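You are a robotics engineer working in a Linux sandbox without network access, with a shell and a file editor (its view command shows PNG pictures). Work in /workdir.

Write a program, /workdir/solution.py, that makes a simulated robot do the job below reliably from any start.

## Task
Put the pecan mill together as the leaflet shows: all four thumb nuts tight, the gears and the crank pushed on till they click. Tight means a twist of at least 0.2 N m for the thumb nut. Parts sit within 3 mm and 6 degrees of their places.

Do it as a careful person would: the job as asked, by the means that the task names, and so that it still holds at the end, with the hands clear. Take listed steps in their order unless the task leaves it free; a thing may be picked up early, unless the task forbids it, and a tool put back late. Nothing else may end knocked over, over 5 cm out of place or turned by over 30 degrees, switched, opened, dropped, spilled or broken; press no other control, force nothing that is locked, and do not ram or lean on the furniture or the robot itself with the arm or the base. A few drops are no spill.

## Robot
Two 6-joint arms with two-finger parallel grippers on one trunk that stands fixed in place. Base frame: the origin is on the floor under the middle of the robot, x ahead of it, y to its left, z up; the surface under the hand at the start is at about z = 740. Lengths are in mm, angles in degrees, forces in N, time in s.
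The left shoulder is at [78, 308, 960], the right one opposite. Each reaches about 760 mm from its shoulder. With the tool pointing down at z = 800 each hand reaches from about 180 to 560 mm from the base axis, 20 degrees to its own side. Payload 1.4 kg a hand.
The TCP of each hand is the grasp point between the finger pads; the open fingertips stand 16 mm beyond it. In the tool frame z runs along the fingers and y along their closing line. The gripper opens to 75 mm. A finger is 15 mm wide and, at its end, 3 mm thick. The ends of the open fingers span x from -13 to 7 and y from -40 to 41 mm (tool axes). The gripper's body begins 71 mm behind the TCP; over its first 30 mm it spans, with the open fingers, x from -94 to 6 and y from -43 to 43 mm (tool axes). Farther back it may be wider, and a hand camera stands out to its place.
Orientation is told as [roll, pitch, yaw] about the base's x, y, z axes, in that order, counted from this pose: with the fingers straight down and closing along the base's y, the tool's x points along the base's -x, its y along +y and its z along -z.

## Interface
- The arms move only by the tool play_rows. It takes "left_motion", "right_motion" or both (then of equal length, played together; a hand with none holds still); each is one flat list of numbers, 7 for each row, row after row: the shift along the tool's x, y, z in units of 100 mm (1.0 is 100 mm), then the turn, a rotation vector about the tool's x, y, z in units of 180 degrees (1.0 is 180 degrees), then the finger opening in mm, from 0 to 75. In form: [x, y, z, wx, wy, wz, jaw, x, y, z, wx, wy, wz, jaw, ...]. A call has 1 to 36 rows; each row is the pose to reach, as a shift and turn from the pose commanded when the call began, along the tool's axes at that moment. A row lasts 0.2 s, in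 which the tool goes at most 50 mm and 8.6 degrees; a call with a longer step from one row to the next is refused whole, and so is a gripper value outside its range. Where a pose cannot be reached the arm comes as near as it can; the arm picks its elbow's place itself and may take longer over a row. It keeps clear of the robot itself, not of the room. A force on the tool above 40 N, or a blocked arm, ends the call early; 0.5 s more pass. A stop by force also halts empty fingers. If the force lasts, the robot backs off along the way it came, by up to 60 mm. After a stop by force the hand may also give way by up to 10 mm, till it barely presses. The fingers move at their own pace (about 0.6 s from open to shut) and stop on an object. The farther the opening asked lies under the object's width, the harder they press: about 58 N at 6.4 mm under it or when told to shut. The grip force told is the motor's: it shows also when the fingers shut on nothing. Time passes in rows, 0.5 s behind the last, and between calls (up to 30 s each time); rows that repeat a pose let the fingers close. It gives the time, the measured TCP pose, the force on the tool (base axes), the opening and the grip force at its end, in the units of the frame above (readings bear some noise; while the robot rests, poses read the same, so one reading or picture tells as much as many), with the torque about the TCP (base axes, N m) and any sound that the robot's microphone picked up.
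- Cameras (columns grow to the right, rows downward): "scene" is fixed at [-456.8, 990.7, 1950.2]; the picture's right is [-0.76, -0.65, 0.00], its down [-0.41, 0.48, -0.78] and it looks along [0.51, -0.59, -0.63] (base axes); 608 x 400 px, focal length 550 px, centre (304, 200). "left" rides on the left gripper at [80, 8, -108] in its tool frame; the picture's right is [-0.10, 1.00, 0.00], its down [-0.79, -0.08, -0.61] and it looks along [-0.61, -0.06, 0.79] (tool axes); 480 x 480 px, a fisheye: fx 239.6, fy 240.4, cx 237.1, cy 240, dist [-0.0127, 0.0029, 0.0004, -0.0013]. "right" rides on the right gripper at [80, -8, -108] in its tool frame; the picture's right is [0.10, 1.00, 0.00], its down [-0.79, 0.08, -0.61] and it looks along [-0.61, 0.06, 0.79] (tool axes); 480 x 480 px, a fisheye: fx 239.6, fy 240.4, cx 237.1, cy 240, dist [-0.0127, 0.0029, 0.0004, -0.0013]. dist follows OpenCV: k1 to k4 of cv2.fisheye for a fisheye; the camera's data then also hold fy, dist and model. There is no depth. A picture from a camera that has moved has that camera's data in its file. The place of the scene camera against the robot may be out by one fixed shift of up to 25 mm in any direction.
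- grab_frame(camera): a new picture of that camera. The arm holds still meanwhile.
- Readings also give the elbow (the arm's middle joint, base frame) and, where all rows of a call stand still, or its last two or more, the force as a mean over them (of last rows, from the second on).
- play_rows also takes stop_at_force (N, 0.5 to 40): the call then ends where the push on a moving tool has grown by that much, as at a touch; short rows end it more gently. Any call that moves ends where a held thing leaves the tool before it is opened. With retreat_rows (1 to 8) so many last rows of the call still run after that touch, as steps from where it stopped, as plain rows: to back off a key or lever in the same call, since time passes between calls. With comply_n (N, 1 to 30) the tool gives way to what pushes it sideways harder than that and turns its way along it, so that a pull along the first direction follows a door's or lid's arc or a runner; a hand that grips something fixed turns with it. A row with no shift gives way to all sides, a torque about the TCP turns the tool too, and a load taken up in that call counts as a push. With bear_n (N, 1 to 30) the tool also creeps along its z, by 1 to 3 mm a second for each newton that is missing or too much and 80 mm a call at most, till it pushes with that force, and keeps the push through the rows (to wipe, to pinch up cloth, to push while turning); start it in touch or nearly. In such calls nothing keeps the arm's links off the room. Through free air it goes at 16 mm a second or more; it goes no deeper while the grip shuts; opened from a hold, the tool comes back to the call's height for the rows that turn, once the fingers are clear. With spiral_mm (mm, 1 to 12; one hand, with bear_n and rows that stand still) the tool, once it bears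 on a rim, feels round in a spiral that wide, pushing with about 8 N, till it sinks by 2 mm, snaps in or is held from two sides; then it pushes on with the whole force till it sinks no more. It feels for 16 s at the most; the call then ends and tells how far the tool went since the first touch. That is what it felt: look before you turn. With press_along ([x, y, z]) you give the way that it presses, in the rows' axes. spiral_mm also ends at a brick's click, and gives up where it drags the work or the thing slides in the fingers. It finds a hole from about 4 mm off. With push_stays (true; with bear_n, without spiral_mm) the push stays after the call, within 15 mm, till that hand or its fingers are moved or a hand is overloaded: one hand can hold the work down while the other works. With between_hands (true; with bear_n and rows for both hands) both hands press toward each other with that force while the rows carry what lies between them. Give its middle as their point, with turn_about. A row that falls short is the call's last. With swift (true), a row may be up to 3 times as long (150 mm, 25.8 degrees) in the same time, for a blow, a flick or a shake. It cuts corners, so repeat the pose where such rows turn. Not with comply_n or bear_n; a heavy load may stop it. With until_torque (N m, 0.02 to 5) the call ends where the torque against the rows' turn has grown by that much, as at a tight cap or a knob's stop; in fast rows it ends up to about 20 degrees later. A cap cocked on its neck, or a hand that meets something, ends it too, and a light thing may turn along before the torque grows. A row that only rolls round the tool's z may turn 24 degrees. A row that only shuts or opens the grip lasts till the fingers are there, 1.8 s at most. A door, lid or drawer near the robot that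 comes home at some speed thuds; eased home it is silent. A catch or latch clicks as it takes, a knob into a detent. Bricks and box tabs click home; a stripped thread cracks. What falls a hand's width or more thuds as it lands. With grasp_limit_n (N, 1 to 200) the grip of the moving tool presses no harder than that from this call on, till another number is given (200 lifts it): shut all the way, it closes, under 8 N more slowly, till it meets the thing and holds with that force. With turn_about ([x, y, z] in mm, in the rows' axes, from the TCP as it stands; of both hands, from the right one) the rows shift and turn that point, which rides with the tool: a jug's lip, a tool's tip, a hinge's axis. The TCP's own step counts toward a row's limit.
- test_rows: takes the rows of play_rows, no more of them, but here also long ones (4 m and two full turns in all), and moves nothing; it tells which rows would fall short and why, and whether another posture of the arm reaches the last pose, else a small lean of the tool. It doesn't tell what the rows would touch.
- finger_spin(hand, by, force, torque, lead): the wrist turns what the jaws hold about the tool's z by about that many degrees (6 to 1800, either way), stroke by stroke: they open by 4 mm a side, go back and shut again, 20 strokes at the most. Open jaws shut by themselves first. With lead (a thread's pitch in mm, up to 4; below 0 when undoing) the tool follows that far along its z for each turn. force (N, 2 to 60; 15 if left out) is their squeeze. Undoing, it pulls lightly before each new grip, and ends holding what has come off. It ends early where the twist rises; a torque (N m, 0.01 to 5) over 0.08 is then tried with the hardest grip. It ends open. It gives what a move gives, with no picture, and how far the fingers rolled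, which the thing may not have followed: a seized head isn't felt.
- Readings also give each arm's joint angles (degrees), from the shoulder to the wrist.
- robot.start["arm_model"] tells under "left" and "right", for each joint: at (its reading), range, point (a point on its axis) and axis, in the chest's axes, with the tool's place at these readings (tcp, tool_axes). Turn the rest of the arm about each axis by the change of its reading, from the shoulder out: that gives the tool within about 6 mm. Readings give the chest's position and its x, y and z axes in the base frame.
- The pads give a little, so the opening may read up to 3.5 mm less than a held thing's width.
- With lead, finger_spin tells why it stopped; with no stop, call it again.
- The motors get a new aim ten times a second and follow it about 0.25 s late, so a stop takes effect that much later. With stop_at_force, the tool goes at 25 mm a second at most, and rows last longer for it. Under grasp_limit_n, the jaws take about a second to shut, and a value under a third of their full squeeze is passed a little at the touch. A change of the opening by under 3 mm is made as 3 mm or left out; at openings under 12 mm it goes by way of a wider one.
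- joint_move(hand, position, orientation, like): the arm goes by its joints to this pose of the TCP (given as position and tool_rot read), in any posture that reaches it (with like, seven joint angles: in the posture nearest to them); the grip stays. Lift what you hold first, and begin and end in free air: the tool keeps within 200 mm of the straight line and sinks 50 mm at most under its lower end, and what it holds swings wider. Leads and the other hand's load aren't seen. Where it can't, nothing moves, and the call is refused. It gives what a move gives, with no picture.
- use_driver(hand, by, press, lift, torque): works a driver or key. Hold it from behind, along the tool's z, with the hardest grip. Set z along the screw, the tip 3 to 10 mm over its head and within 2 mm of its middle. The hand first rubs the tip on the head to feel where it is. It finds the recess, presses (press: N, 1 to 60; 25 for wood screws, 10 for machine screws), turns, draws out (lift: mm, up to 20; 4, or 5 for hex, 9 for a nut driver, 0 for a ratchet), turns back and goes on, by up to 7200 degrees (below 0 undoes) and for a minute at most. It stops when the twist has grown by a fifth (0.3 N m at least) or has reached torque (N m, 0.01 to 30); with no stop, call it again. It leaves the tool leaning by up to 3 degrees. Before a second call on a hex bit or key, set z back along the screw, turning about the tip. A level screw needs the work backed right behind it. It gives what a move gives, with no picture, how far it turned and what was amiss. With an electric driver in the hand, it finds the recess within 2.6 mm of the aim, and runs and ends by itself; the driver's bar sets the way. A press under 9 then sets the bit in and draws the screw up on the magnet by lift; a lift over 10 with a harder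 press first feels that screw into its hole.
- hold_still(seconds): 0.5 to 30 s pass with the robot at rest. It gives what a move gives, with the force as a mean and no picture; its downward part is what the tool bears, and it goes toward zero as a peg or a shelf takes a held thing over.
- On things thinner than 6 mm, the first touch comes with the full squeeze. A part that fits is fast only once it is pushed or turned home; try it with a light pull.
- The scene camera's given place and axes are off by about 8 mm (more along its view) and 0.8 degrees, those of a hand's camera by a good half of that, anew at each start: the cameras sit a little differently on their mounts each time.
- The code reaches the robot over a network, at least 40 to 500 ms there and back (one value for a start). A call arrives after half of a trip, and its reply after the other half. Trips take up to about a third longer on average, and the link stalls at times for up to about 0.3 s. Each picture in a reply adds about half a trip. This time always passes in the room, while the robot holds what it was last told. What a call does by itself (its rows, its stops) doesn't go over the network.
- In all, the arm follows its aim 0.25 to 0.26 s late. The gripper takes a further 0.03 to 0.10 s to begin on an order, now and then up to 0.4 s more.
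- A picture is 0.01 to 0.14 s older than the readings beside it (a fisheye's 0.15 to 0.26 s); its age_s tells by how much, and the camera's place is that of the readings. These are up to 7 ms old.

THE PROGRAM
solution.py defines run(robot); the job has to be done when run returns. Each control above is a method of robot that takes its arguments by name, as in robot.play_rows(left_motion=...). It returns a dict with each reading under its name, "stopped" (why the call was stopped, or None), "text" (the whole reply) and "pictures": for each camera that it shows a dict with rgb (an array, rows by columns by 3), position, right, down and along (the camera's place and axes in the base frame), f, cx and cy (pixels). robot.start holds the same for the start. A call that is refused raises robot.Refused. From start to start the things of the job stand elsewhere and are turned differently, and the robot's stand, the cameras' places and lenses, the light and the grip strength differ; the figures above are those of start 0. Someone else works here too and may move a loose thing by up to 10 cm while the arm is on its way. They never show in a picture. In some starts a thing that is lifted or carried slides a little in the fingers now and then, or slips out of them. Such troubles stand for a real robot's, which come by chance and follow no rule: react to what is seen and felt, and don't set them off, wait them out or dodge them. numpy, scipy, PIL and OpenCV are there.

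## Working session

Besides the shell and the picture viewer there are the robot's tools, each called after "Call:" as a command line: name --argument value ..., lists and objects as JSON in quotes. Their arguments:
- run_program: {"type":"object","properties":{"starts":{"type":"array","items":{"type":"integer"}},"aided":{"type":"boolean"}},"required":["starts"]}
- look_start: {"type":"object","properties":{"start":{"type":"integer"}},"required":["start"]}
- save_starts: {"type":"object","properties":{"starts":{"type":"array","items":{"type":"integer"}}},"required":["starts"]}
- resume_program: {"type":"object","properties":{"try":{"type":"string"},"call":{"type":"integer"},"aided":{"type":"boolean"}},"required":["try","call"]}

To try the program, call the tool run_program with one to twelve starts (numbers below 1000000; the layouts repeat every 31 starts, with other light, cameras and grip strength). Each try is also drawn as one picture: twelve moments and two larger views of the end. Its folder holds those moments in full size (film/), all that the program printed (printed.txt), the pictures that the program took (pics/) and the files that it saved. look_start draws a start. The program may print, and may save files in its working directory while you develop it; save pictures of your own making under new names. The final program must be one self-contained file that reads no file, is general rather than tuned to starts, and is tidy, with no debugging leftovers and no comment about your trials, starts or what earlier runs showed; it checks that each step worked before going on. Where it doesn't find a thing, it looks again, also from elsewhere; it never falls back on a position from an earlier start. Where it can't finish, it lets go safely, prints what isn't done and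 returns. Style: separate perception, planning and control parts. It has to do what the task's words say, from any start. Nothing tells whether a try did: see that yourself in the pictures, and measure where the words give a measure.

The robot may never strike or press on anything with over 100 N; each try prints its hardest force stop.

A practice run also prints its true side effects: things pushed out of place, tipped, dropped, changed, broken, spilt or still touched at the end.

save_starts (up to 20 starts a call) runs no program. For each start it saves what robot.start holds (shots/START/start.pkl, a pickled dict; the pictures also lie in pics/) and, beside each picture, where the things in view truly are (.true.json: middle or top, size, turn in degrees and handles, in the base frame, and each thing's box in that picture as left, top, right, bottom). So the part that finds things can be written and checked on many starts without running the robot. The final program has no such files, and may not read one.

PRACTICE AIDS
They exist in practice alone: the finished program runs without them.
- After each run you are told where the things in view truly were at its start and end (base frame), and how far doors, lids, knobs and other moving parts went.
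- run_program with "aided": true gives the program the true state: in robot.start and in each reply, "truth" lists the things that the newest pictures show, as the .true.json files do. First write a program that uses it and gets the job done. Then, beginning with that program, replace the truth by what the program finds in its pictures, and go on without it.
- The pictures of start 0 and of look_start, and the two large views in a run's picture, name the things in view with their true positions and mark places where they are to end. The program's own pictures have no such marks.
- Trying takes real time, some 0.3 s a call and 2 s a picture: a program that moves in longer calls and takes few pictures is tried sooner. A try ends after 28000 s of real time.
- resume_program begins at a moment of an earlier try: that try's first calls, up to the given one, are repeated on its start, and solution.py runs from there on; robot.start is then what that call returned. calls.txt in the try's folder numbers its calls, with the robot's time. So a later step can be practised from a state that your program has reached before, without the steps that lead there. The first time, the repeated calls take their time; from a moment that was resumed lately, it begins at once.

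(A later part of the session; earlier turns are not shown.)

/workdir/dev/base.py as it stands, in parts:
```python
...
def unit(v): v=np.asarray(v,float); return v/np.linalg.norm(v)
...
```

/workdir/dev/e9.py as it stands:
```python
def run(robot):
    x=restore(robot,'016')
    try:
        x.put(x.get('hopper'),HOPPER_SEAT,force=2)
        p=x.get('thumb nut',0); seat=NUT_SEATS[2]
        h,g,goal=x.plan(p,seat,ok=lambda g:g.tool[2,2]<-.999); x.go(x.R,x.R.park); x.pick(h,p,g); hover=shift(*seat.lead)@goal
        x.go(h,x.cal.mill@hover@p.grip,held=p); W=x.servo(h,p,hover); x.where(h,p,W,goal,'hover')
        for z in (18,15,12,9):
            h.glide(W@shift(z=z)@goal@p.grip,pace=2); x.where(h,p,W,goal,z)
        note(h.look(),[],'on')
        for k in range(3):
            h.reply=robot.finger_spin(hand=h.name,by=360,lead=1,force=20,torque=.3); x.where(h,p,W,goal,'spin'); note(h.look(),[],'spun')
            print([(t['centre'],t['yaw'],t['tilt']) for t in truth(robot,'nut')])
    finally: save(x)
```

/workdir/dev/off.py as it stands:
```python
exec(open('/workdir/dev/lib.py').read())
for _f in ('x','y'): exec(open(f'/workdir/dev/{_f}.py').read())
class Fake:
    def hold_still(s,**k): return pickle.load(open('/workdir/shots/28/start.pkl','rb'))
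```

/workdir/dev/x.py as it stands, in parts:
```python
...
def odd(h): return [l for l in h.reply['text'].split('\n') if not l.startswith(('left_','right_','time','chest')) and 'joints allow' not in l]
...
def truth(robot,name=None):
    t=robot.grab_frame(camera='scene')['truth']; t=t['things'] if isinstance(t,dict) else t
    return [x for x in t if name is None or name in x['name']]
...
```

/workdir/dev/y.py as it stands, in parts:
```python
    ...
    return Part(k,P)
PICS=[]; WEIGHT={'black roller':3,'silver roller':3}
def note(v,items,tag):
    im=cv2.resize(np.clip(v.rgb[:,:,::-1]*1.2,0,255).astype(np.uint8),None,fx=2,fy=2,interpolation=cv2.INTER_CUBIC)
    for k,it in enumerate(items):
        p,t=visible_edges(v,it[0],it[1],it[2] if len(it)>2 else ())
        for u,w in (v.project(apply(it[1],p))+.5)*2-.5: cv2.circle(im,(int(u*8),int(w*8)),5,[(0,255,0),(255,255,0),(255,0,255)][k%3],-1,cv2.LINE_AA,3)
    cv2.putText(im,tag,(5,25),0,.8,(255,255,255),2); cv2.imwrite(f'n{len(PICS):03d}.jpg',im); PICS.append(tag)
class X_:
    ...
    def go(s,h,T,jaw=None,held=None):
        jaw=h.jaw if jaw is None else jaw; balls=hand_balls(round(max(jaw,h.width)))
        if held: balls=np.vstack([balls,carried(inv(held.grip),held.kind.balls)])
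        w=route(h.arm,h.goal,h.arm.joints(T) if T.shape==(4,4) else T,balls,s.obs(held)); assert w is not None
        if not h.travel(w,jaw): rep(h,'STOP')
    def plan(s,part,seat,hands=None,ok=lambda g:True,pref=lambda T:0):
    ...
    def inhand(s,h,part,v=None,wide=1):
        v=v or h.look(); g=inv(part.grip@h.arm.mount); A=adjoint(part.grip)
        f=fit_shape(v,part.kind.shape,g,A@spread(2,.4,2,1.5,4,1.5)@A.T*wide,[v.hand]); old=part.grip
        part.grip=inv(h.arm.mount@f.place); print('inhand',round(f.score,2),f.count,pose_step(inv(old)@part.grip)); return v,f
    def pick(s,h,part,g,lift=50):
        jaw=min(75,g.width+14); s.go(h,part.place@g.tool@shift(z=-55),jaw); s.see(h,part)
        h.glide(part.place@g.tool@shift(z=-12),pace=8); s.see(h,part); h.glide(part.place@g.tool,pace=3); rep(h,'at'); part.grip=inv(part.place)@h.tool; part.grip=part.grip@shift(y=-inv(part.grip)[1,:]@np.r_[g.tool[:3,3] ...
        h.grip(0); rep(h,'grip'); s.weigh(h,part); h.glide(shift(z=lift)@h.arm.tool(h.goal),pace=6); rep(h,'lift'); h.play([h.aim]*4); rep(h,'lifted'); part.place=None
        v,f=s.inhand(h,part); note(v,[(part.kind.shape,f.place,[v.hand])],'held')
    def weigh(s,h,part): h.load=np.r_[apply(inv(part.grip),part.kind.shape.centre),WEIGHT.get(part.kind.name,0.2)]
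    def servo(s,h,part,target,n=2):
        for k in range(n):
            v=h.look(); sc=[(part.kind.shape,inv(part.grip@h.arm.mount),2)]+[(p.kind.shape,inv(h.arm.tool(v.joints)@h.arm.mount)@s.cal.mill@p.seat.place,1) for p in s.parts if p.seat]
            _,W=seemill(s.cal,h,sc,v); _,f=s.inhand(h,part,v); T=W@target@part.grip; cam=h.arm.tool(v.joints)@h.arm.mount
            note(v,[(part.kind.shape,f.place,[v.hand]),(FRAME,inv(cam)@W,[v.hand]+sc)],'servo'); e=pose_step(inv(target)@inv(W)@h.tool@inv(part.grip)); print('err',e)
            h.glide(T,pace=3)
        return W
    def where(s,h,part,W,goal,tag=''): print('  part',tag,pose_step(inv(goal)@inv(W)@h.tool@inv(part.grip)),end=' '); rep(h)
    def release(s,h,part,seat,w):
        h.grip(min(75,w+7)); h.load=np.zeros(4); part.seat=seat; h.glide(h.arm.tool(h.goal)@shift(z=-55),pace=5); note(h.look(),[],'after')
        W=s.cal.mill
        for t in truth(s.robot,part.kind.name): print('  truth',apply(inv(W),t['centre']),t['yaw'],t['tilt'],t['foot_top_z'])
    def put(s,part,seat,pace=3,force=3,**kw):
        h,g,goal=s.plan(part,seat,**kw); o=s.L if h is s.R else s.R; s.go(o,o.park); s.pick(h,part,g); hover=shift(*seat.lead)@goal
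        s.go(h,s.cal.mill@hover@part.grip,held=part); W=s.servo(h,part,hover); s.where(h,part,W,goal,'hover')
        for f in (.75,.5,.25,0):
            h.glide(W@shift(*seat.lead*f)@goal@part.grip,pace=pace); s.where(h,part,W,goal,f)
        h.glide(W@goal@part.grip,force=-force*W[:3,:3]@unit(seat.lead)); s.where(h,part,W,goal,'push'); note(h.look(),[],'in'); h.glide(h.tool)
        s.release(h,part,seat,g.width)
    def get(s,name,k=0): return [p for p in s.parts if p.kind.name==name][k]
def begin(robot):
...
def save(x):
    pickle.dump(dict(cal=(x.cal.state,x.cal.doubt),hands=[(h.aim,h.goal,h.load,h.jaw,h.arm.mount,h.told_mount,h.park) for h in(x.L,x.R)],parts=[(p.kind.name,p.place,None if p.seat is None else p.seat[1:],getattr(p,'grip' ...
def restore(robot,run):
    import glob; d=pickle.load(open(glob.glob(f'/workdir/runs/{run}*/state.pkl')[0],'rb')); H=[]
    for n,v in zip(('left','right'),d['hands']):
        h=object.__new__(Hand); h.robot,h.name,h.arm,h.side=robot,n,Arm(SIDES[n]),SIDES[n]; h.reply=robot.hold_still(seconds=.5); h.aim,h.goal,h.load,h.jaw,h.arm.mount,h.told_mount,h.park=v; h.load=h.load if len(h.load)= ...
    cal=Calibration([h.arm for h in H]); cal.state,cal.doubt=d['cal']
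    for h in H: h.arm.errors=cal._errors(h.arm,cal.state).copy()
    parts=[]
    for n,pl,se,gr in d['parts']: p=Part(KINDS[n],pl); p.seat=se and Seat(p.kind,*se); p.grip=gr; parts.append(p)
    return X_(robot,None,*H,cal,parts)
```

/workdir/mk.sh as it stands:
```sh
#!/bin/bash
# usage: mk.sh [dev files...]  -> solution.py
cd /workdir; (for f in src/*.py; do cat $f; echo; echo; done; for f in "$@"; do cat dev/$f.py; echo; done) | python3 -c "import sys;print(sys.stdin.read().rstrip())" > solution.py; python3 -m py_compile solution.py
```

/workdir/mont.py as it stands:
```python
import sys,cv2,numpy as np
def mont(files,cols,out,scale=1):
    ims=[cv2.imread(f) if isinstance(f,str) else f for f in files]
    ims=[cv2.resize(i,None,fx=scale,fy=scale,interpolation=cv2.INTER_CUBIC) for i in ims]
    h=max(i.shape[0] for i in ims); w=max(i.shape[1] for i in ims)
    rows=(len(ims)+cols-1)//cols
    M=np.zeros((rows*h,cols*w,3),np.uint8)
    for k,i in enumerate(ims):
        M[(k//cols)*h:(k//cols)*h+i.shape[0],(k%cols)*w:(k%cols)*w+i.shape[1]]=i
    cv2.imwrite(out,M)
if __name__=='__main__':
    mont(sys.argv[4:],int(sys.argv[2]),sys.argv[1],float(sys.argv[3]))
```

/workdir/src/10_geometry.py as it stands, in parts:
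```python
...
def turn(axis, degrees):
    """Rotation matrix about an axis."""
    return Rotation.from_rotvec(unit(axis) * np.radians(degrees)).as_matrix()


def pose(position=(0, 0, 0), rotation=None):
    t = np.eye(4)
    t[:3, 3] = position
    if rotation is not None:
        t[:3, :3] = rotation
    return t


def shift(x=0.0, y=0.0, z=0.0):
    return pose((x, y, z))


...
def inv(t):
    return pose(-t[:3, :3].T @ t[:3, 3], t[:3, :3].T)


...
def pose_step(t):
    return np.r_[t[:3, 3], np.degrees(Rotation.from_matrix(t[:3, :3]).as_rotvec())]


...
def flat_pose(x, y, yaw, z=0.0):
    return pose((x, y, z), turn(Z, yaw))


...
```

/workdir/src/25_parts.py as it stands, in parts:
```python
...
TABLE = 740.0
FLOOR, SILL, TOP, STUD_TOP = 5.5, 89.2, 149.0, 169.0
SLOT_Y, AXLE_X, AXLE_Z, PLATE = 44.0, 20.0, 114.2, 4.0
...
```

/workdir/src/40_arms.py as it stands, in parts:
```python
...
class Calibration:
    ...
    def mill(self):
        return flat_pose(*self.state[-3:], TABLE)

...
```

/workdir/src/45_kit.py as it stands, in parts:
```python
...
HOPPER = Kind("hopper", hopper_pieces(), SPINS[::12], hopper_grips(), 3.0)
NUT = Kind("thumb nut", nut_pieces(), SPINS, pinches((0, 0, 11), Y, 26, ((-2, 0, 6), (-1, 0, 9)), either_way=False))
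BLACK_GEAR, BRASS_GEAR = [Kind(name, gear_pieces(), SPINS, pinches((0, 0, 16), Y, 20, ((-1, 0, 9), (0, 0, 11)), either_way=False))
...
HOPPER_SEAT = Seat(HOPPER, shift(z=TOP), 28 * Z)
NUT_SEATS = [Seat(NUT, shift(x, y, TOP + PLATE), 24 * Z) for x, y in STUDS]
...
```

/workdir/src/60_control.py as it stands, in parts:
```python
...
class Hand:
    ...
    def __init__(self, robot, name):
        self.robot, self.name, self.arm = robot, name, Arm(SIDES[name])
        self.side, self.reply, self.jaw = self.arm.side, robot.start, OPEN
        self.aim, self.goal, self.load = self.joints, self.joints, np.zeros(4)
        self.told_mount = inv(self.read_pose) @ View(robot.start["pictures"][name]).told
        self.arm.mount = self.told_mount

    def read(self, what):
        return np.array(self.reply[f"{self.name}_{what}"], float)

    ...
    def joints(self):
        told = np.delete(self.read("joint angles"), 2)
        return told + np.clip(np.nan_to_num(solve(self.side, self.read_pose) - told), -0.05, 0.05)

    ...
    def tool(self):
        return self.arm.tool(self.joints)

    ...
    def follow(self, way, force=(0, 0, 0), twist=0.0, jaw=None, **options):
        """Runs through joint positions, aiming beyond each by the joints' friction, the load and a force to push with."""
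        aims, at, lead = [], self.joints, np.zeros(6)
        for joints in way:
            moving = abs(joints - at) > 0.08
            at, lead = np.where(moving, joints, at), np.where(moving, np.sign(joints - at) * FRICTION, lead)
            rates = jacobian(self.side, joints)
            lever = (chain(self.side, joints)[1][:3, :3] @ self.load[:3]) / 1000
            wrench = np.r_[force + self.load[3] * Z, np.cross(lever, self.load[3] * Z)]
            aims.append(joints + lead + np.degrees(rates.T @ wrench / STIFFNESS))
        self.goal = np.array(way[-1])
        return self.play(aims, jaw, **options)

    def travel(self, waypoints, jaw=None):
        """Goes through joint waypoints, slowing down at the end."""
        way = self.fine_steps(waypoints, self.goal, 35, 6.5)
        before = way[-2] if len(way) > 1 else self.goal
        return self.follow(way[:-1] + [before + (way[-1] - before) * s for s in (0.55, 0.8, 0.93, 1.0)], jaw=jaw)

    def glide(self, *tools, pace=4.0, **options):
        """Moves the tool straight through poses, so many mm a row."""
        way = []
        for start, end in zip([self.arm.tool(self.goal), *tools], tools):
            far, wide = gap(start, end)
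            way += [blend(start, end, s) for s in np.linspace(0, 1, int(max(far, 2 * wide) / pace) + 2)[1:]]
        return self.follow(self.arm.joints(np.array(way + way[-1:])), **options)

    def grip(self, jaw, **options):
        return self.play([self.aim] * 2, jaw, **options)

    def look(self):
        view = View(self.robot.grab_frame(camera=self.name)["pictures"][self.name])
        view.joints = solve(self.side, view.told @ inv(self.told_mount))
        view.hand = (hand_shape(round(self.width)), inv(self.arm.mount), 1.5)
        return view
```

```bash
cd /workdir; cut -c1-260 runs/017_start28/printed.txt
```

```text
plan hopper 0.82 right 3.2 z [ 0.5   0.15 -0.85] -> [ 0.5   0.15 -0.85]
see hopper 0.78 546 [-2.75  3.07  0.29  0.07 -0.1   0.25]
see hopper 0.78 521 [ 0.23  1.48  1.29  0.25 -0.08 -0.07]
at right 327.8 off [-0.6  -0.75 -1.15] dq [ 0.25  0.51 -0.32 -0.67  0.23  0.31] F [ 0.6 -0.4 -0.4] [0. 0. 0.] w 16.7 0.0
grip right 329.0 off [-0.53  0.1  -1.18] dq [ 0.12  0.51 -0.35 -0.57  0.2   0.28] F [-1.12, -0.57, 0.66] [0.02 0.07 0.11] w 2.7 57.7
lift right 331.7 off [-11.13  -2.15 -11.27] dq [-0.05 -1.6  -1.43 -0.51 -0.65  0.16] F [-0.9  0.7 -3.8] [-0.11  0.01 -0.01] w 2.7 58.7
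lifted right 333.2 off [-11.09  -2.15 -11.18] dq [-0.05 -1.6  -1.4  -0.55 -0.65  0.16] F [0.1, -0.01, -3.91] [-0.1  -0.02  0.02] w 2.7 58.0
inhand 0.79 446 [ 0.08  0.    0.47 -0.17  0.01 -0.04]
mill right 0.75 316 [-0.49  1.91  0.18 -0.02 -0.12 -0.2 ]
inhand 0.79 446 [ 0.05 -0.05 -0.04  0.32 -0.04  0.01]
err [  5.23 -11.67  -7.39  -1.63  -1.     0.58]
mill right 0.75 315 [ 0.86  2.49  0.2  -0.03 -0.05 -0.34]
inhand 0.78 446 [-0.02 -0.02  0.02  0.02  0.03  0.07]
err [  4.94 -11.69  -6.71  -1.83  -1.13   0.72]
  part hover [  4.87 -11.13  21.06  -2.11  -1.28   0.67]  right 340.7 off [-9.02 -3.77 -6.04] dq [-0.35  0.57 -0.98 -2.43  0.82  0.88] F [-3.  -1.7 -1.3] [0.01 0.04 0.13] w 2.7 57.4
  part 0.75 [  4.88 -10.97  20.85  -1.89  -1.19   0.61]  right 342.2 off [-9.08 -3.83  0.68] dq [-0.37  0.15  0.9  -3.53  0.73  0.84] F [-2.  -0.8  3.7] [0.   0.   0.14] w 2.7 58.0
  part 0.5 [  4.5  -10.63  19.93  -1.49  -0.99   0.84]  right 343.7 off [-8.93 -3.63  6.62] dq [-0.38  1.3   1.45 -4.05  0.79  1.06] F [-4.3 -1.4  6.6] [ 0.01 -0.02  0.17] w 2.7 58.2
  part 0.25 [  4.09 -10.46  19.6   -1.05  -0.66   1.  ]  right 345.1 off [-9.02 -3.51 13.07] dq [-0.38  1.95  1.79 -4.46  0.89  1.2 ] F [-3.3 -2.4  9.2] [-0.04  0.04  0.22] w 2.7 58.4
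  part 0 [  4.13 -10.43  19.12  -0.61  -0.44   1.06]  right 346.6 off [-9.32 -3.73 19.43] dq [-0.39  2.66  2.06 -4.93  0.85  1.26] F [-3.7 -3.1 11.7] [-0.04  0.02  0.19] w 2.7 57.8
  part push [  4.09 -10.39  18.78  -0.29  -0.29   1.15]  right 347.8 off [-9.48 -3.81 18.99] dq [-0.41  3.67  1.81 -3.21  0.85  1.26] F [-7.9 -4.8 11.3] [-0.01 -0.32  0.22] w 2.7 57.6
  truth [  4.04 -10.93 199.  ] -89.0 0 [909.0, 969.0]
  truth [431.37 -67.48  18.  ] 43.0 0 [740.0, 776.0]
Traceback (most recent call last):
  File "solution.py", line 1056, in run
    h,g,goal=x.plan(p,seat,ok=lambda g:g.tool[2,2]<-.999); x.go(x.R,x.R.park); x.pick(h,p,g); hover=shift(*seat.lead)@goal
             ~~~~~~^^^^^^^^^^^^^^^^^^^^^^^^^^^^^^^^^^^^^^
  File "solution.py", line 999, in plan
    assert np.isfinite(best[0]),k.name
           ~~~~~~~~~~~^^^^^^^^^
AssertionError: thumb nut
```

```bash
cd /workdir; python3 - <<'E'
s=open('src/60_control.py').read()
s=s.replace("aims.append(joints + lead + np","aims.append(joints + lead + self.trim + np")
s=s.replace("self.load = self.joints, self.joints, np.zeros(4)","self.load, self.trim = self.joints, self.joints, np.zeros(4), np.zeros(6)")
s=s.replace('''        """Goes through joint waypoints, slowing down at the end."""
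''','''        """Goes through joint waypoints, slowing down at the end."""
        self.trim = np.zeros(6)
''')
s=s.replace('''    def grip(''','''    def arrive(self, tool, way_in, within=0.8):
        """Comes to a pose along a short way, again and again, trimming the aim by what it misses."""
        across = np.eye(3) - 0.75 * np.outer(unit(way_in), unit(way_in))
        for _ in range(4):
            self.glide(shift(*-way_in) @ tool, tool, pace=3)
            miss = np.linalg.norm(across @ (self.tool - tool)[:3, 3])
            if miss < within:
                break
            self.trim = self.trim + 0.8 * np.clip(self.goal - self.joints, -1.5, 1.5)
        return miss

    def grip(''')
open('src/60_control.py','w').write(s)
s=open('dev/y.py').read()
s=s.replace("'silver roller':3}","'silver roller':3,'hopper':3.4,'brass gear':1,'crank':.8}")
s=s.replace("def servo(s,h,part,target,n=2):","def servo(s,h,part,target,n=2,way=-10*Z):").replace("            h.glide(T,pace=3)\n","            print('arrive',h.arrive(T,W[:3,:3]@way),h.trim)\n")
s=s.replace("s.go(h,s.cal.mill@hover@part.grip,held=part); W=s.servo(h,part,hover)","s.go(h,s.cal.mill@shift(*12*unit(seat.lead))@hover@part.grip,held=part); W=s.servo(h,part,hover,way=-10*unit(seat.lead))")
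s=s.replace("h.load=h.load if","h.trim=np.zeros(6); h.load=h.load if").replace("h.load=np.zeros(4); part.seat","h.load=np.zeros(4); h.trim=np.zeros(6); part.seat")
open('dev/y.py','w').write(s)
E
cat > dev/t4.py <<'E'
exec(open('/workdir/dev/off.py').read())
x=restore(Fake(),'017')
for i in (0,1):
  for seat in NUT_SEATS:
    for lim in (.999,.98,.93):
        try: x.plan(x.get('thumb nut',i),seat,ok=lambda g:g.tool[2,2]<-lim); print(i,seat.place[:2,3],lim); break
        except AssertionError: pass
E
python3 dev/t4.py
```

```text
plan thumb nut 3.59 left 26 z [ 0.25  0.24 -0.94] -> [-0.   -0.34 -0.94]
0 [-74.  44.] 0.93
plan thumb nut 3.95 right 26 z [ 0.17 -0.3  -0.94] -> [ 0.    0.34 -0.94]
0 [74. 44.] 0.93
plan thumb nut 3.43 left 26 z [ 0.25  0.24 -0.94] -> [-0.09 -0.33 -0.94]
0 [-74. -44.] 0.93
plan thumb nut 3.68 right 26 z [ 0.17 -0.3  -0.94] -> [-0.09  0.33 -0.94]
0 [ 74. -44.] 0.93
plan thumb nut 6.03 left 26 z [ 0.1   0.14 -0.98] -> [-0.   -0.17 -0.98]
1 [-74.  44.] 0.98
plan thumb nut 3.86 right 26 z [ 0.21  0.27 -0.94] -> [ 0.17  0.3  -0.94]
1 [74. 44.] 0.93
plan thumb nut 3.26 left 26 z [-0. -0. -1.] -> [ 0.  0. -1.]
1 [-74. -44.] 0.999
plan thumb nut 3.67 right 26 z [-0.  0. -1.] -> [ 0. -0. -1.]
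1 [ 74. -44.] 0.999
```

```bash
cd /workdir; sed -i 's/26, ((-2, 0, 6), (-1, 0, 9))/26, ((0, 0, 7), (0, 0, 10))/' src/45_kit.py; sed -i "s/x.get('thumb nut',0)/x.get('thumb nut',1)/; s/x.go(h,x.cal.mill@hover@p.grip,held=p)/x.go(h,x.cal.mill@shift(z=10)@hover@p.grip,held=p)/; s/force=2)/force=2); save(x)/" dev/e9.py; ./mk.sh x y e9
```

```text
(no output)
```

Call:
resume_program --try "016_start28" --call 166 --aided true

```text
start 28: the program ran to its end; ended at 447 s after 64 calls; force stops 0; side effects: none; picture: runs/018_start28/film.png
truly, at the start (base frame, mm): mill frame middle [454.0, 3.0, 824.0], turned -91.0 degrees; catch box middle [273.0, 127.0, 762.0], turned 6.0 degrees; white bearing middle [465.0, 313.0, 752.0], turned -129.0 degrees; blue bearing middle [269.0, 410.0, 757.0], turned 76.0 degrees; white bearing middle [280.0, 265.0, 758.0], turned -90.0 degrees; blue bearing middle [607.0, -29.0, 757.0], turned 135.0 degrees; black roller middle [471.0, 215.0, 769.0], turned -90.0 degrees; silver roller middle [463.0, 147.0, 769.0], turned -90.0 degrees; hopper middle [455.0, -232.0, 770.0], turned -91.0 degrees; finger guard middle [237.0, -489.0, 762.0], turned 124.0 degrees; hopper lid middle [390.0, -427.0, 758.0], turned 43.0 degrees; black gear middle [254.0, -117.0, 750.0], turned 52.0 degrees; brass gear middle [236.0, -236.0, 750.0], turned 139.0 degrees; crank middle [263.0, -364.0, 751.0], turned 158.0 degrees; thumb nut middle [352.0, 1.0, 748.0], turned 179.0 degrees; thumb nut middle [271.0, -6.0, 748.0], turned -37.0 degrees
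truly, at the end (base frame, mm): mill frame middle [454.0, 3.0, 824.0], turned -91.0 degrees; catch box middle [273.0, 127.0, 762.0], turned 6.0 degrees; white bearing middle [414.0, 4.0, 842.0], turned -91.0 degrees; blue bearing middle [607.0, -29.0, 757.0], turned 135.0 degrees; hopper middle [454.0, -16.0, 932.0], turned -81.0 degrees; finger guard middle [237.0, -489.0, 762.0], turned 124.0 degrees; hopper lid middle [390.0, -427.0, 758.0], turned 43.0 degrees; black gear middle [254.0, -117.0, 750.0], turned 52.0 degrees; brass gear middle [236.0, -236.0, 750.0], turned 139.0 degrees; crank middle [263.0, -364.0, 751.0], turned 158.0 degrees; thumb nut middle [352.0, 1.0, 748.0], turned 179.0 degrees; thumb nut middle [503.0, 113.0, 760.0], turned -112.0 degrees; thumb nut middle [351.0, -171.0, 748.0], turned -65.0 degrees; thumb nut middle [482.0, -409.0, 748.0], turned 78.0 degrees; roller rest middle [478.0, 180.0, 756.0], turned -91.0 degrees; bearing rack middle [304.0, 265.0, 747.0], turned -90.0 degrees
6 58.1
inhand 0.8 51 [ 0.18 -0.03 -1.08  0.04  0.46 -0.01]
mill left 0.63 292 [-1.92  0.74  0.9   0.62  0.65 -0.12]
inhand 0.77 51 [ 0.18  0.02 -0.35  0.08  0.59  0.  ]
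err [ 0.95 -2.2   8.22 -0.04 -0.53  0.22]
arrive 1.427029720406645 [ 0.12  0.04 -0.2   0.24  0.01 -0.05]
mill left 0.64 260 [-3.    2.53  1.99  0.43  0.24  0.23]
inhand 0.75 51 [-0.25 -0.1   0.44 -0.21 -0.64 -0.02]
err [ 0.73  1.32 -1.4   0.6  -0.05 -0.13]
arrive 0.7147095269061373 [ 0.12  0.04 -0.2   0.24  0.01 -0.05]
  part hover [-0.01 -0.69 23.18 -0.01  0.02  0.25]  left 411.9 off [ 0.18  0.66 -0.82] dq [-0.02  0.77 -0.13  0.02  0.39  0.24] F [ 0.1 -0.7  0.6] [-0.03  0.05 -0.04] w 25.6 57.8
  part 18 [ 0.4   1.63 18.72  0.01  0.13 -0.65]  left 413.4 off [-0.85 -1.46  0.71] dq [ 0.11  0.74  0.26 -0.22 -0.06 -0.08] F [0.1 0.  0.3] [ 0.01 -0.01  0.01] w 25.6 57.6
  part 15 [-0.45 -0.14 18.02  0.09  0.16  0.15]  left 414.7 off [0.41 0.05 3.02] dq [-0.05  0.84  0.61 -0.64  0.01  0.3 ] F [1.2 0.  4.4] [ 0.07  0.05 -0.04] w 25.6 57.9
  part 12 [-0.03  0.79 17.87  0.1   0.2  -0.17]  left 416.0 off [-0.26 -0.74  5.86] dq [ 0.04  0.93  1.12 -1.2   0.02 -0.41] F [ 1.7 -1.5  5. ] [0.06 0.03 0.01] w 25.6 58.1
  part 9 [-0.44 -0.12 17.67  0.29  0.11  0.06]  left 417.2 off [0.41 0.09 8.67] dq [ 0.04  0.91  1.75 -1.87  0.22  0.49] F [0.7 0.7 6.4] [ 0.1   0.04 -0.04] w 25.6 58.4
  part spin [   2.19   -1.83    8.74    2.01   -3.51 -166.4 ]  left 440.6 off [-1.72 -0.24 -0.33] dq [-11.72 -10.7   18.08  -9.09  -1.18 155.19] F [0.61, -0.45, 0.31] [0.02 0.03 0.  ] w 0.0 29.1 heard: thud fingers rolled: 200.0 strokes: 2 stopped: the grip shut on nothing
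[([352.0, 1.0, 748.0], 179.0, 0), ([503.0, 113.0, 760.0], -112.0, 141), ([351.0, -171.0, 748.0], -65.0, 0)]
  part spin [   2.22   -1.92    8.64    2.01   -3.51 -166.39]  left 443.3 off [-1.73 -0.14 -0.43] dq [-11.71 -10.68  18.02  -9.06  -1.18 155.19] F [0.47, -0.24, 0.54] [-0.02  0.02 -0.04] w 0.0 28.8 fingers rolled: 0.0 strokes: 0 stopped: the jaws are shut, and hold nothing
[([352.0, 1.0, 748.0], 179.0, 0), ([503.0, 113.0, 760.0], -112.0, 141), ([351.0, -171.0, 748.0], -65.0, 0)]
  part spin [   2.23   -1.86    8.76    1.99   -3.49 -166.4 ]  left 445.9 off [-1.76 -0.19 -0.31] dq [-11.72 -10.66  18.01  -9.05  -1.18 155.19] F [0.32, -0.41, 0.22] [ 0.03  0.03 -0.01] w 0.0 29.6 fingers rolled: 0.0 strokes: 0 stopped: the jaws are shut, and hold nothing
[([352.0, 1.0, 748.0], 179.0, 0), ([503.0, 113.0, 760.0], -112.0, 141), ([351.0, -171.0, 748.0], -65.0, 0)]
```

```bash
cd /workdir; cut -c1-300 runs/018_start28/printed.txt | head -42
```

```text
plan hopper 0.82 right 3.2 z [ 0.5   0.15 -0.85] -> [ 0.5   0.15 -0.85]
see hopper 0.8 546 [-2.51  3.09  0.3   0.06 -0.15  0.22]
see hopper 0.78 524 [ 0.07  0.98  0.9   0.16 -0.08 -0.03]
at right 327.7 off [-1.12  0.05 -1.84] dq [ 0.16  0.34 -0.12 -1.01  0.3   0.36] F [-0.3 -0.3 -0.3] [ 0.01 -0.01  0.  ] w 16.7 0.0
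grip right 329.0 off [-0.92  0.13 -1.85] dq [ 0.12  0.34 -0.15 -0.91  0.22  0.32] F [-1.27, -0.19, -0.03] [ 0.01 -0.09  0.07] w 2.7 58.4
lift right 331.6 off [ 0.19 -0.38 -0.78] dq [-0.01 -1.75 -1.25 -0.9  -1.14  0.23] F [-0.7  0.1 -3. ] [-0.14  0.02 -0.02] w 2.7 57.7
lifted right 333.1 off [ 0.38 -0.27 -0.59] dq [-0.02 -1.75 -1.2  -0.92 -1.15  0.2 ] F [-0.13, 0.03, -3.86] [-0.08 -0.02 -0.03] w 2.7 57.8
inhand 0.79 446 [ 0.06  0.01  0.17 -0.07 -0.13  0.08]
mill right 0.72 411 [-0.87  2.43  0.41  0.03  0.08 -0.3 ]
inhand 0.77 446 [-0.   -0.12  0.14 -0.06  0.17 -0.  ]
err [-0.88 -4.51 13.09  0.42  0.08  0.48]
arrive 1.163029928094406 [-0.08  0.16  0.24 -0.02 -0.01  0.13]
mill right 0.69 345 [ 0.83  1.39  0.56 -0.18  0.06 -0.32]
inhand 0.78 456 [-2.68  0.04 -4.18 -0.07  0.56  0.09]
err [-0.95 -0.02 -6.12  0.85 -0.3   0.34]
arrive 0.7922097604481992 [-0.08  0.16  0.24 -0.02 -0.01  0.13]
  part hover [ 0.11  0.48 27.73 -0.26  0.28 -0.01]  right 350.9 off [ 0.7  -0.36 -0.43] dq [-0.06 -0.46 -0.09 -2.6  -0.57  0.16] F [ 0.9  0.5 -2.2] [-0.12  0.03  0.  ] w 2.7 57.9
  part 0.75 [ 0.68  1.11 21.34  0.19 -0.16 -0.13]  right 352.4 off [ 0.86 -0.53  0.42] dq [ 0.16 -1.75 -0.09 -2.59 -0.37  0.62] F [ 1.2  0.9 -2.4] [-0.05  0.04 -0.03] w 2.7 58.1
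  part 0.5 [-0.39  2.47 20.76  0.82  0.42 -0.18]  right 353.9 off [1.64 0.01 6.42] dq [-0.02 -0.43  0.06 -2.51 -1.17  0.54] F [0.5 0.4 1.6] [-0.32  0.24 -0.06] w 2.7 58.1
  part 0.25 [ 0.04  2.8  20.13  0.91  0.55 -0.19]  right 355.3 off [ 1.89 -0.54 12.7 ] dq [ 0.08  0.52  1.07 -3.62 -1.08  0.59] F [-0.1 -0.1  5.5] [-0.44  0.45  0.01] w 2.7 58.3
  part 0 [-1.19  3.51 19.53  1.57  0.76 -0.06]  right 356.8 off [ 2.12  0.49 18.9 ] dq [ 0.14  1.09  1.42 -3.85 -0.82  0.67] F [-1.6 -0.5  7.8] [-0.56  0.24 -0.11] w 2.7 58.5
  part push [-0.73  3.59 19.17  1.57  0.77 -0.05]  right 357.9 off [ 2.2   0.02 18.54] dq [-0.02  1.8   1.75 -2.77 -1.17  0.63] F [ 0.  -0.6  9.5] [-0.6   0.31 -0.03] w 2.7 58.0
  truth [  1.89   3.15 199.  ] -91.0 0 [909.0, 969.0]
  truth [431.34 -67.19  18.  ] 43.0 0 [740.0, 776.0]
plan thumb nut 3.1 left 26 z [-0. -0. -1.] -> [ 0.  0. -1.]
see thumb nut 0.84 77 [ 2.97 -3.08  3.58 -0.04 -0.13  0.  ]
see thumb nut 0.69 77 [ 0.05 -1.56  0.19 -0.17  0.07 -0.04]
at left 382.6 off [-1.1  -0.39 -0.81] dq [ 0.18  0.7   0.24 -0.22 -0.14 -0.4 ] F [ 0.5 -0.1  1.1] [ 0.04 -0.02 -0.03] w 40.1 0.1
grip left 383.9 off [-1.66 -0.37 -1.47] dq [ 0.06  0.6   0.21 -0.17 -0.24 -0.41] F [-0.01, 0.5, 0.91] [-0.04  0.    0.05] w 25.6 58.0
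lift left 386.6 off [ 0.52  1.32 -1.54] dq [-0.09 -1.16 -0.23  0.16  0.42  0.04] F [-0.1  0.6 -0.5] [-0.03  0.01  0.01] w 25.6 58.1
lifted left 388.0 off [ 0.58  1.22 -1.48] dq [-0.09 -1.16 -0.21  0.16  0.42  0.04] F [0.13, -0.11, -0.69] [-0.02  0.01 -0.02] w 25.6 58.1
inhand 0.8 51 [ 0.18 -0.03 -1.08  0.04  0.46 -0.01]
mill left 0.63 292 [-1.92  0.74  0.9   0.62  0.65 -0.12]
inhand 0.77 51 [ 0.18  0.02 -0.35  0.08  0.59  0.  ]
err [ 0.95 -2.2   8.22 -0.04 -0.53  0.22]
arrive 1.427029720406645 [ 0.12  0.04 -0.2   0.24  0.01 -0.05]
mill left 0.64 260 [-3.    2.53  1.99  0.43  0.24  0.23]
inhand 0.75 51 [-0.25 -0.1   0.44 -0.21 -0.64 -0.02]
err [ 0.73  1.32 -1.4   0.6  -0.05 -0.13]
arrive 0.7147095269061373 [ 0.12  0.04 -0.2   0.24  0.01 -0.05]
  part hover [-0.01 -0.69 23.18 -0.01  0.02  0.25]  left 411.9 off [ 0.18  0.66 -0.82] dq [-0.02  0.77 -0.13  0.02  0.39  0.24] F [ 0.1 -0.7  0.6] [-0.03  0.05 -0.04] w 25.6 57.8
  part 18 [ 0.4   1.63 18.72  0.01  0.13 -0.65]  left 413.4 off [-0.85 -1.46  0.71] dq [ 0.11  0.74  0.26 -0.22 -0.06 -0.08] F [0.1 0.  0.3] [ 0.01 -0.01  0.01] w 25.6 57.6
```

```bash
cd /workdir; ls runs/018_start28 | tr '\n' ' '; python3 mont.py v/a.jpg 2 1 runs/018_start28/n00{4,5}.jpg runs/018_start28/n01{1,2}.jpg
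```

```text
calls.txt film film.png n000.jpg n001.jpg n002.jpg n003.jpg n004.jpg n005.jpg n006.jpg n007.jpg n008.jpg n009.jpg n010.jpg n011.jpg n012.jpg n013.jpg n014.jpg n015.jpg pics printed.txt solution.py state.pkl 
```

View /workdir/v/a.jpg

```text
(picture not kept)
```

```bash
cd /workdir; python3 - <<'E'
s=open('dev/y.py').read()
s=s.replace("    def get(","""    def seek(s,h,part,P,out,force=1.5,R=5,turns=3,tw=1.0,n=34,phase=0):
        # P: part pose in base, out: unit direction out of the seat
        u=unit(np.cross(out,(.3,.5,.8))); v=np.cross(out,u); t=np.linspace(0,1,n+1)[1:]; a=2*np.pi*turns*t+phase; r=R*np.sqrt(t); r[-2:]*=(.5,0)
        tools=[pose(P[:3,3]+rr*(np.cos(aa)*u+np.sin(aa)*v),turn(out,tw*rr/R*np.sin(1.7*aa))@P[:3,:3])@part.grip for aa,rr in zip(a,r)]
        return h.follow(h.arm.joints(np.array(tools)),force=-force*out)
    def get(""")
open('dev/y.py','w').write(s)
E
cat > dev/e10.py <<'E'
def run(robot):
    x=restore(robot,'016'); rng=np.random.default_rng(0)
    try:
        p=x.get('hopper'); seat=HOPPER_SEAT; h,g,goal=x.plan(p,seat); x.go(x.L,x.L.park); x.pick(h,p,g); hover=shift(*seat.lead)@goal
        x.go(h,x.cal.mill@shift(z=12)@hover@p.grip,held=p); W=x.servo(h,p,hover)
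        dep=lambda:pose_step(inv(goal)@inv(W)@h.tool@inv(p.grip))
        for k in range(12):
            F,R,tw=[(1,4,1),(2,6,1.5),(3,8,2)][k%3]
            off=flat_pose(*rng.normal(0,1.3,2),rng.normal(0,.5)) if k else np.eye(4)
            x.inhand(h,p)
            h.glide(W@shift(z=32)@off@goal@p.grip,W@shift(z=19)@off@goal@p.grip,pace=2); print(k,(F,R,tw),pose_step(off)[[0,1,5]],'touch',dep())
            for j in range(3):
                x.seek(h,p,W@shift(z=19)@off@goal,Z,F,R,tw=tw,phase=2*j); d=dep(); print('    seek',d,*odd(h))
                if d[2]<17.5: break
            if d[2]<17.5:
                h.glide(W@shift(z=8)@goal@p.grip,pace=2); d=dep(); print('    down',d)
            if k<11: h.glide(W@shift(z=32)@goal@p.grip,pace=2)
        h.glide(W@goal@p.grip,pace=2); h.glide(W@goal@p.grip,force=-2*Z); x.where(h,p,W,goal,'push'); h.load*=0; h.glide(h.tool); x.release(h,p,seat,g.width)
    finally: save(x)
E
./mk.sh x y e10
```

```text
(no output)
```

Call:
resume_program --try "016_start28" --call 166 --aided true

```text
start 28: the program ran to its end; ended at 542 s after 85 calls; force stops 0; side effects: none; picture: runs/019_start28/film.png
truly, at the start (base frame, mm): mill frame middle [454.0, 3.0, 824.0], turned -91.0 degrees; catch box middle [273.0, 127.0, 762.0], turned 6.0 degrees; white bearing middle [465.0, 313.0, 752.0], turned -129.0 degrees; blue bearing middle [269.0, 410.0, 757.0], turned 76.0 degrees; white bearing middle [280.0, 265.0, 758.0], turned -90.0 degrees; blue bearing middle [607.0, -29.0, 757.0], turned 135.0 degrees; black roller middle [471.0, 215.0, 769.0], turned -90.0 degrees; silver roller middle [463.0, 147.0, 769.0], turned -90.0 degrees; hopper middle [455.0, -232.0, 770.0], turned -91.0 degrees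; finger guard middle [237.0, -489.0, 762.0], turned 124.0 degrees; hopper lid middle [390.0, -427.0, 758.0], turned 43.0 degrees; black gear middle [254.0, -117.0, 750.0], turned 52.0 degrees; brass gear middle [236.0, -236.0, 750.0], turned 139.0 degrees; crank middle [263.0, -364.0, 751.0], turned 158.0 degrees; thumb nut middle [352.0, 1.0, 748.0], turned 179.0 degrees; thumb nut middle [271.0, -6.0, 748.0], turned -37.0 degrees
truly, at the end (base frame, mm): mill frame middle [454.0, 3.0, 824.0], turned -91.0 degrees; catch box middle [273.0, 127.0, 762.0], turned 6.0 degrees; white bearing middle [503.0, 2.0, 842.0], turned 89.0 degrees; blue bearing middle [414.0, 4.0, 872.0], turned -91.0 degrees; white bearing middle [414.0, 4.0, 842.0], turned -91.0 degrees; blue bearing middle [607.0, -29.0, 757.0], turned 135.0 degrees; black roller middle [450.0, 24.0, 854.0], turned -92.0 degrees; silver roller middle [441.0, -17.0, 854.0], turned -92.0 degrees; hopper middle [459.0, 4.0, 920.0], turned -91.0 degrees; finger guard middle [237.0, -489.0, 762.0], turned 124.0 degrees; hopper lid middle [390.0, -427.0, 758.0], turned 43.0 degrees; black gear middle [254.0, -117.0, 750.0], turned 52.0 degrees; brass gear middle [236.0, -236.0, 750.0], turned 139.0 degrees; crank middle [263.0, -364.0, 751.0], turned 158.0 degrees; thumb nut middle [352.0, 1.0, 748.0], turned 179.0 degrees; thumb nut middle [271.0, -6.0, 748.0], turned -37.0 degrees
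6  0.04  0.07  0.01]
2 (3, 8, 2) [ 0.14 -0.7   0.18] touch [-1.2  -2.02 17.13  0.04  0.22  0.27]
    seek [ 2.29 -1.87  7.16 -0.89 -0.95  0.11]
    down [-0.83 -1.3   7.98 -0.31  0.04  0.07]
inhand 0.77 448 [-0.01 -0.01 -0.03 -0.01  0.08  0.  ]
3 (1, 4, 1) [ 1.7   1.23 -0.35] touch [ 1.38  2.04 21.6   0.04  0.23 -0.55]
    seek [ 2.23 -0.97 13.05 -0.52 -0.37 -0.09]
    down [-0.59 -0.57  8.63  0.17  0.14  0.19]
inhand 0.76 448 [ 0.    0.02 -0.    0.03 -0.    0.01]
4 (2, 6, 1.5) [-1.65 -0.81  0.02] touch [-2.34 -1.03 18.6   0.13  0.15  0.02]
    seek [ 0.84 -1.74  9.89 -0.51 -1.04 -0.03]
    down [-0.18 -0.84  7.72  0.1   0.04  0.27]
inhand 0.77 448 [-0.   -0.01  0.01 -0.01  0.02 -0.01]
5 (3, 8, 2) [-3.02 -0.28 -0.62] touch [-3.18 -0.09 20.7   0.23  0.13 -0.7 ]
    seek [ 0.78 -0.85  6.11 -0.91 -1.42 -0.57]
    down [-0.5   0.12  8.19  0.22 -0.2   0.13]
inhand 0.77 448 [ 0.    0.02 -0.    0.    0.04  0.  ]
6 (1, 4, 1) [-0.95 -0.71 -0.16] touch [-1.96  0.2  19.65  0.36  0.12 -0.3 ]
    seek [-0.24 -1.36 13.55 -0.5  -0.6  -0.01]
    down [-0.13 -0.64 11.47  0.15 -0.05  0.2 ]
inhand 0.77 448 [ 0.01  0.01 -0.01 -0.01 -0.02 -0.02]
7 (2, 6, 1.5) [ 0.54  1.36 -0.06] touch [ 0.64 -0.13 16.07  0.05 -0.18  0.13]
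    seek [ 1.95 -1.6  10.17 -0.94 -0.56 -0.02]
    down [-0.61 -0.2   8.57  0.12 -0.05  0.09]
inhand 0.77 448 [ 0.   -0.02 -0.02 -0.    0.01  0.01]
8 (3, 8, 2) [ 1.78 -0.86  0.18] touch [ 1.01 -0.73 18.64  0.32 -0.06  0.39]
    seek [ 2.3  -1.81  7.05 -0.83 -0.67  0.12]
    down [-0.97 -0.82  9.72  0.11  0.01  0.04]
inhand 0.77 448 [ 0.01  0.01 -0.07 -0.01  0.09 -0.01]
9 (1, 4, 1) [ 1.17  0.12 -0.37] touch [ 0.71 -0.05 17.03  0.03  0.05 -0.49]
    seek [ 1.77 -0.73 12.49 -0.32 -0.44 -0.37]
    down [-0.31 -0.06  9.04  0.17  0.06  0.22]
inhand 0.77 448 [-0.01 -0.02  0.02 -0.01  0.01  0.  ]
10 (2, 6, 1.5) [-1.2  -0.6   0.11] touch [-2.05 -1.25 20.64  0.22  0.03  0.32]
    seek [ 1.45 -1.72  9.76 -0.58 -0.9   0.1 ]
    down [-0.3   0.3   8.71 -0.04  0.14 -0.22]
inhand 0.77 448 [-0.   -0.    0.02 -0.01  0.02 -0.  ]
11 (3, 8, 2) [-1.31 -0.27 -0.08] touch [-2.05 -1.07 19.59 -0.02  0.13 -0.06]
    seek [ 1.78 -2.02  6.16 -0.7  -1.17 -0.03]
    down [ 0.35 -0.37  8.52 -0.01 -0.09  0.13]
  part push [-0.69 -1.13  1.22  0.16 -0.03  0.17]  right 535.0 off [-1.14  0.71  1.22] dq [-0.21  0.46 -0.91 -0.63 -0.51 -0.07] F [-1.3 -0.9 -0.8] [-0.18  0.11  0.  ] w 2.7 57.9
  truth [ -0.11  -0.86 180.  ] -91.0 0 [890.0, 950.0]
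  truth [431.29 -67.31  18.  ] 43.0 0 [740.0, 776.0]
```

```bash
cd /workdir; cut -c1-200 runs/019_start28/printed.txt | head -50
```

```text
plan hopper 0.82 right 3.2 z [ 0.5   0.15 -0.85] -> [ 0.5   0.15 -0.85]
see hopper 0.79 547 [-2.8   2.89  0.18  0.07 -0.13  0.25]
see hopper 0.77 521 [ 0.19  1.45  0.98  0.11 -0.09 -0.06]
at right 327.6 off [-1.13 -0.28 -1.77] dq [ 0.15  0.41 -0.27 -0.82  0.2   0.45] F [-0.3 -0.3 -0.3] [ 0.01 -0.01  0.  ] w 16.7 0.0
grip right 328.7 off [-0.78  0.48 -1.62] dq [ 0.    0.41 -0.23 -0.78  0.01  0.14] F [-0.71, -0.7, 0.25] [0.12 0.06 0.1 ] w 2.7 57.7
lift right 331.4 off [ 0.5   0.17 -1.24] dq [-0.13 -1.86 -1.2  -0.82 -1.26  0.21] F [-0.6  0.7 -4.1] [-0.06 -0.01 -0.03] w 2.7 58.1
lifted right 332.9 off [ 0.69  0.16 -1.08] dq [-0.14 -1.85 -1.17 -0.82 -1.32  0.12] F [-0.23, 0.07, -3.63] [-0.11  0.    0.01] w 2.7 58.4
inhand 0.78 446 [-0.16  0.02  0.68 -0.15  0.01  0.17]
mill right 0.71 399 [-1.06  1.74  0.07  0.02  0.08 -0.26]
inhand 0.77 446 [-0.02 -0.08  0.16 -0.05  0.16 -0.01]
err [-0.12 -3.25 11.3   0.08 -0.    0.17]
arrive 0.49443618308455817 [-0.02  0.02  0.05  0.05  0.1  -0.04]
mill right 0.7 359 [-0.72  1.38  0.81 -0.06  0.24 -0.23]
inhand 0.76 446 [ 0.01 -0.   -0.06 -0.04 -0.07 -0.01]
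err [-0.98 -0.74 -0.69  0.13 -0.09  0.1 ]
arrive 0.5658975283608281 [-0.02  0.02  0.05  0.05  0.1  -0.04]
inhand 0.75 446 [ 0.03  0.02 -0.07  0.07  0.02  0.02]
0 (1, 4, 1) [0. 0. 0.] touch [-1.71 -0.34 19.61  0.19  0.15  0.19]
    seek [ 1.13 -1.39 13.41 -0.51 -0.52  0.17]
    down [-0.19 -0.12  8.06  0.03 -0.01 -0.13]
inhand 0.77 446 [-0.03 -0.03  0.04 -0.07  0.01 -0.02]
1 (2, 6, 1.5) [ 0.16 -0.17  0.32] touch [-0.45  0.59 19.68  0.17  0.16  0.44]
    seek [ 2.07 -1.36  9.6  -0.85 -0.73  0.23]
    down [-1.7  -0.52  7.62  0.08  0.19  0.17]
inhand 0.77 446 [ 0.02  0.   -0.06  0.04  0.07  0.01]
2 (3, 8, 2) [ 0.14 -0.7   0.18] touch [-1.2  -2.02 17.13  0.04  0.22  0.27]
    seek [ 2.29 -1.87  7.16 -0.89 -0.95  0.11]
    down [-0.83 -1.3   7.98 -0.31  0.04  0.07]
inhand 0.77 448 [-0.01 -0.01 -0.03 -0.01  0.08  0.  ]
3 (1, 4, 1) [ 1.7   1.23 -0.35] touch [ 1.38  2.04 21.6   0.04  0.23 -0.55]
    seek [ 2.23 -0.97 13.05 -0.52 -0.37 -0.09]
    down [-0.59 -0.57  8.63  0.17  0.14  0.19]
inhand 0.76 448 [ 0.    0.02 -0.    0.03 -0.    0.01]
4 (2, 6, 1.5) [-1.65 -0.81  0.02] touch [-2.34 -1.03 18.6   0.13  0.15  0.02]
    seek [ 0.84 -1.74  9.89 -0.51 -1.04 -0.03]
    down [-0.18 -0.84  7.72  0.1   0.04  0.27]
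inhand 0.77 448 [-0.   -0.01  0.01 -0.01  0.02 -0.01]
5 (3, 8, 2) [-3.02 -0.28 -0.62] touch [-3.18 -0.09 20.7   0.23  0.13 -0.7 ]
    seek [ 0.78 -0.85  6.11 -0.91 -1.42 -0.57]
    down [-0.5   0.12  8.19  0.22 -0.2   0.13]
inhand 0.77 448 [ 0.    0.02 -0.    0.    0.04  0.  ]
6 (1, 4, 1) [-0.95 -0.71 -0.16] touch [-1.96  0.2  19.65  0.36  0.12 -0.3 ]
    seek [-0.24 -1.36 13.55 -0.5  -0.6  -0.01]
    down [-0.13 -0.64 11.47  0.15 -0.05  0.2 ]
inhand 0.77 448 [ 0.01  0.01 -0.01 -0.01 -0.02 -0.02]
7 (2, 6, 1.5) [ 0.54  1.36 -0.06] touch [ 0.64 -0.13 16.07  0.05 -0.18  0.13]
    seek [ 1.95 -1.6  10.17 -0.94 -0.56 -0.02]
    down [-0.61 -0.2   8.57  0.12 -0.05  0.09]
inhand 0.77 448 [ 0.   -0.02 -0.02 -0.    0.01  0.01]
8 (3, 8, 2) [ 1.78 -0.86  0.18] touch [ 1.01 -0.73 18.64  0.32 -0.06  0.39]
```

```bash
cd /workdir; sed -i 's/= 5.5, 89.2, 149.0, 169.0/= 5.5, 89.3, 149.4, 169.2/' src/25_parts.py; cat > dev/e9.py <<'E'
def run(robot):
    x=restore(robot,'019')
    try:
        p=x.get('thumb nut',1); seat=NUT_SEATS[2]
        h,g,goal=x.plan(p,seat,ok=lambda g:g.tool[2,2]<-.999); x.go(x.R,x.R.park); x.pick(h,p,g); hover=shift(*seat.lead)@goal
        x.go(h,x.cal.mill@shift(z=10)@hover@p.grip,held=p); W=x.servo(h,p,hover); x.where(h,p,W,goal,'hover')
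        for z in (18,15,12,9,6):
            h.glide(W@shift(z=z)@goal@p.grip,pace=2); x.where(h,p,W,goal,z)
        note(h.look(),[],'on'); print(truth(robot,'nut')); z=(h.tool@inv(p.grip))[2,3]-(W@goal)[2,3]
        x.seek(h,p,W@shift(z=z)@goal,Z,1.5,4,tw=0); x.where(h,p,W,goal,'seek'); note(h.look(),[],'on'); save(x)
        for k in range(3):
            h.reply=robot.finger_spin(hand=h.name,by=360,lead=1,force=20,torque=.3); x.where(h,p,W,goal,'spin'); note(h.look(),[],'spun')
            print([(t['centre'],t['yaw'],t['tilt']) for t in truth(robot,'nut')])
    finally: pass
E
./mk.sh x y e9; tail -1 runs/019_start28/calls.txt
```

```text
251 541.8 s grab_frame
```

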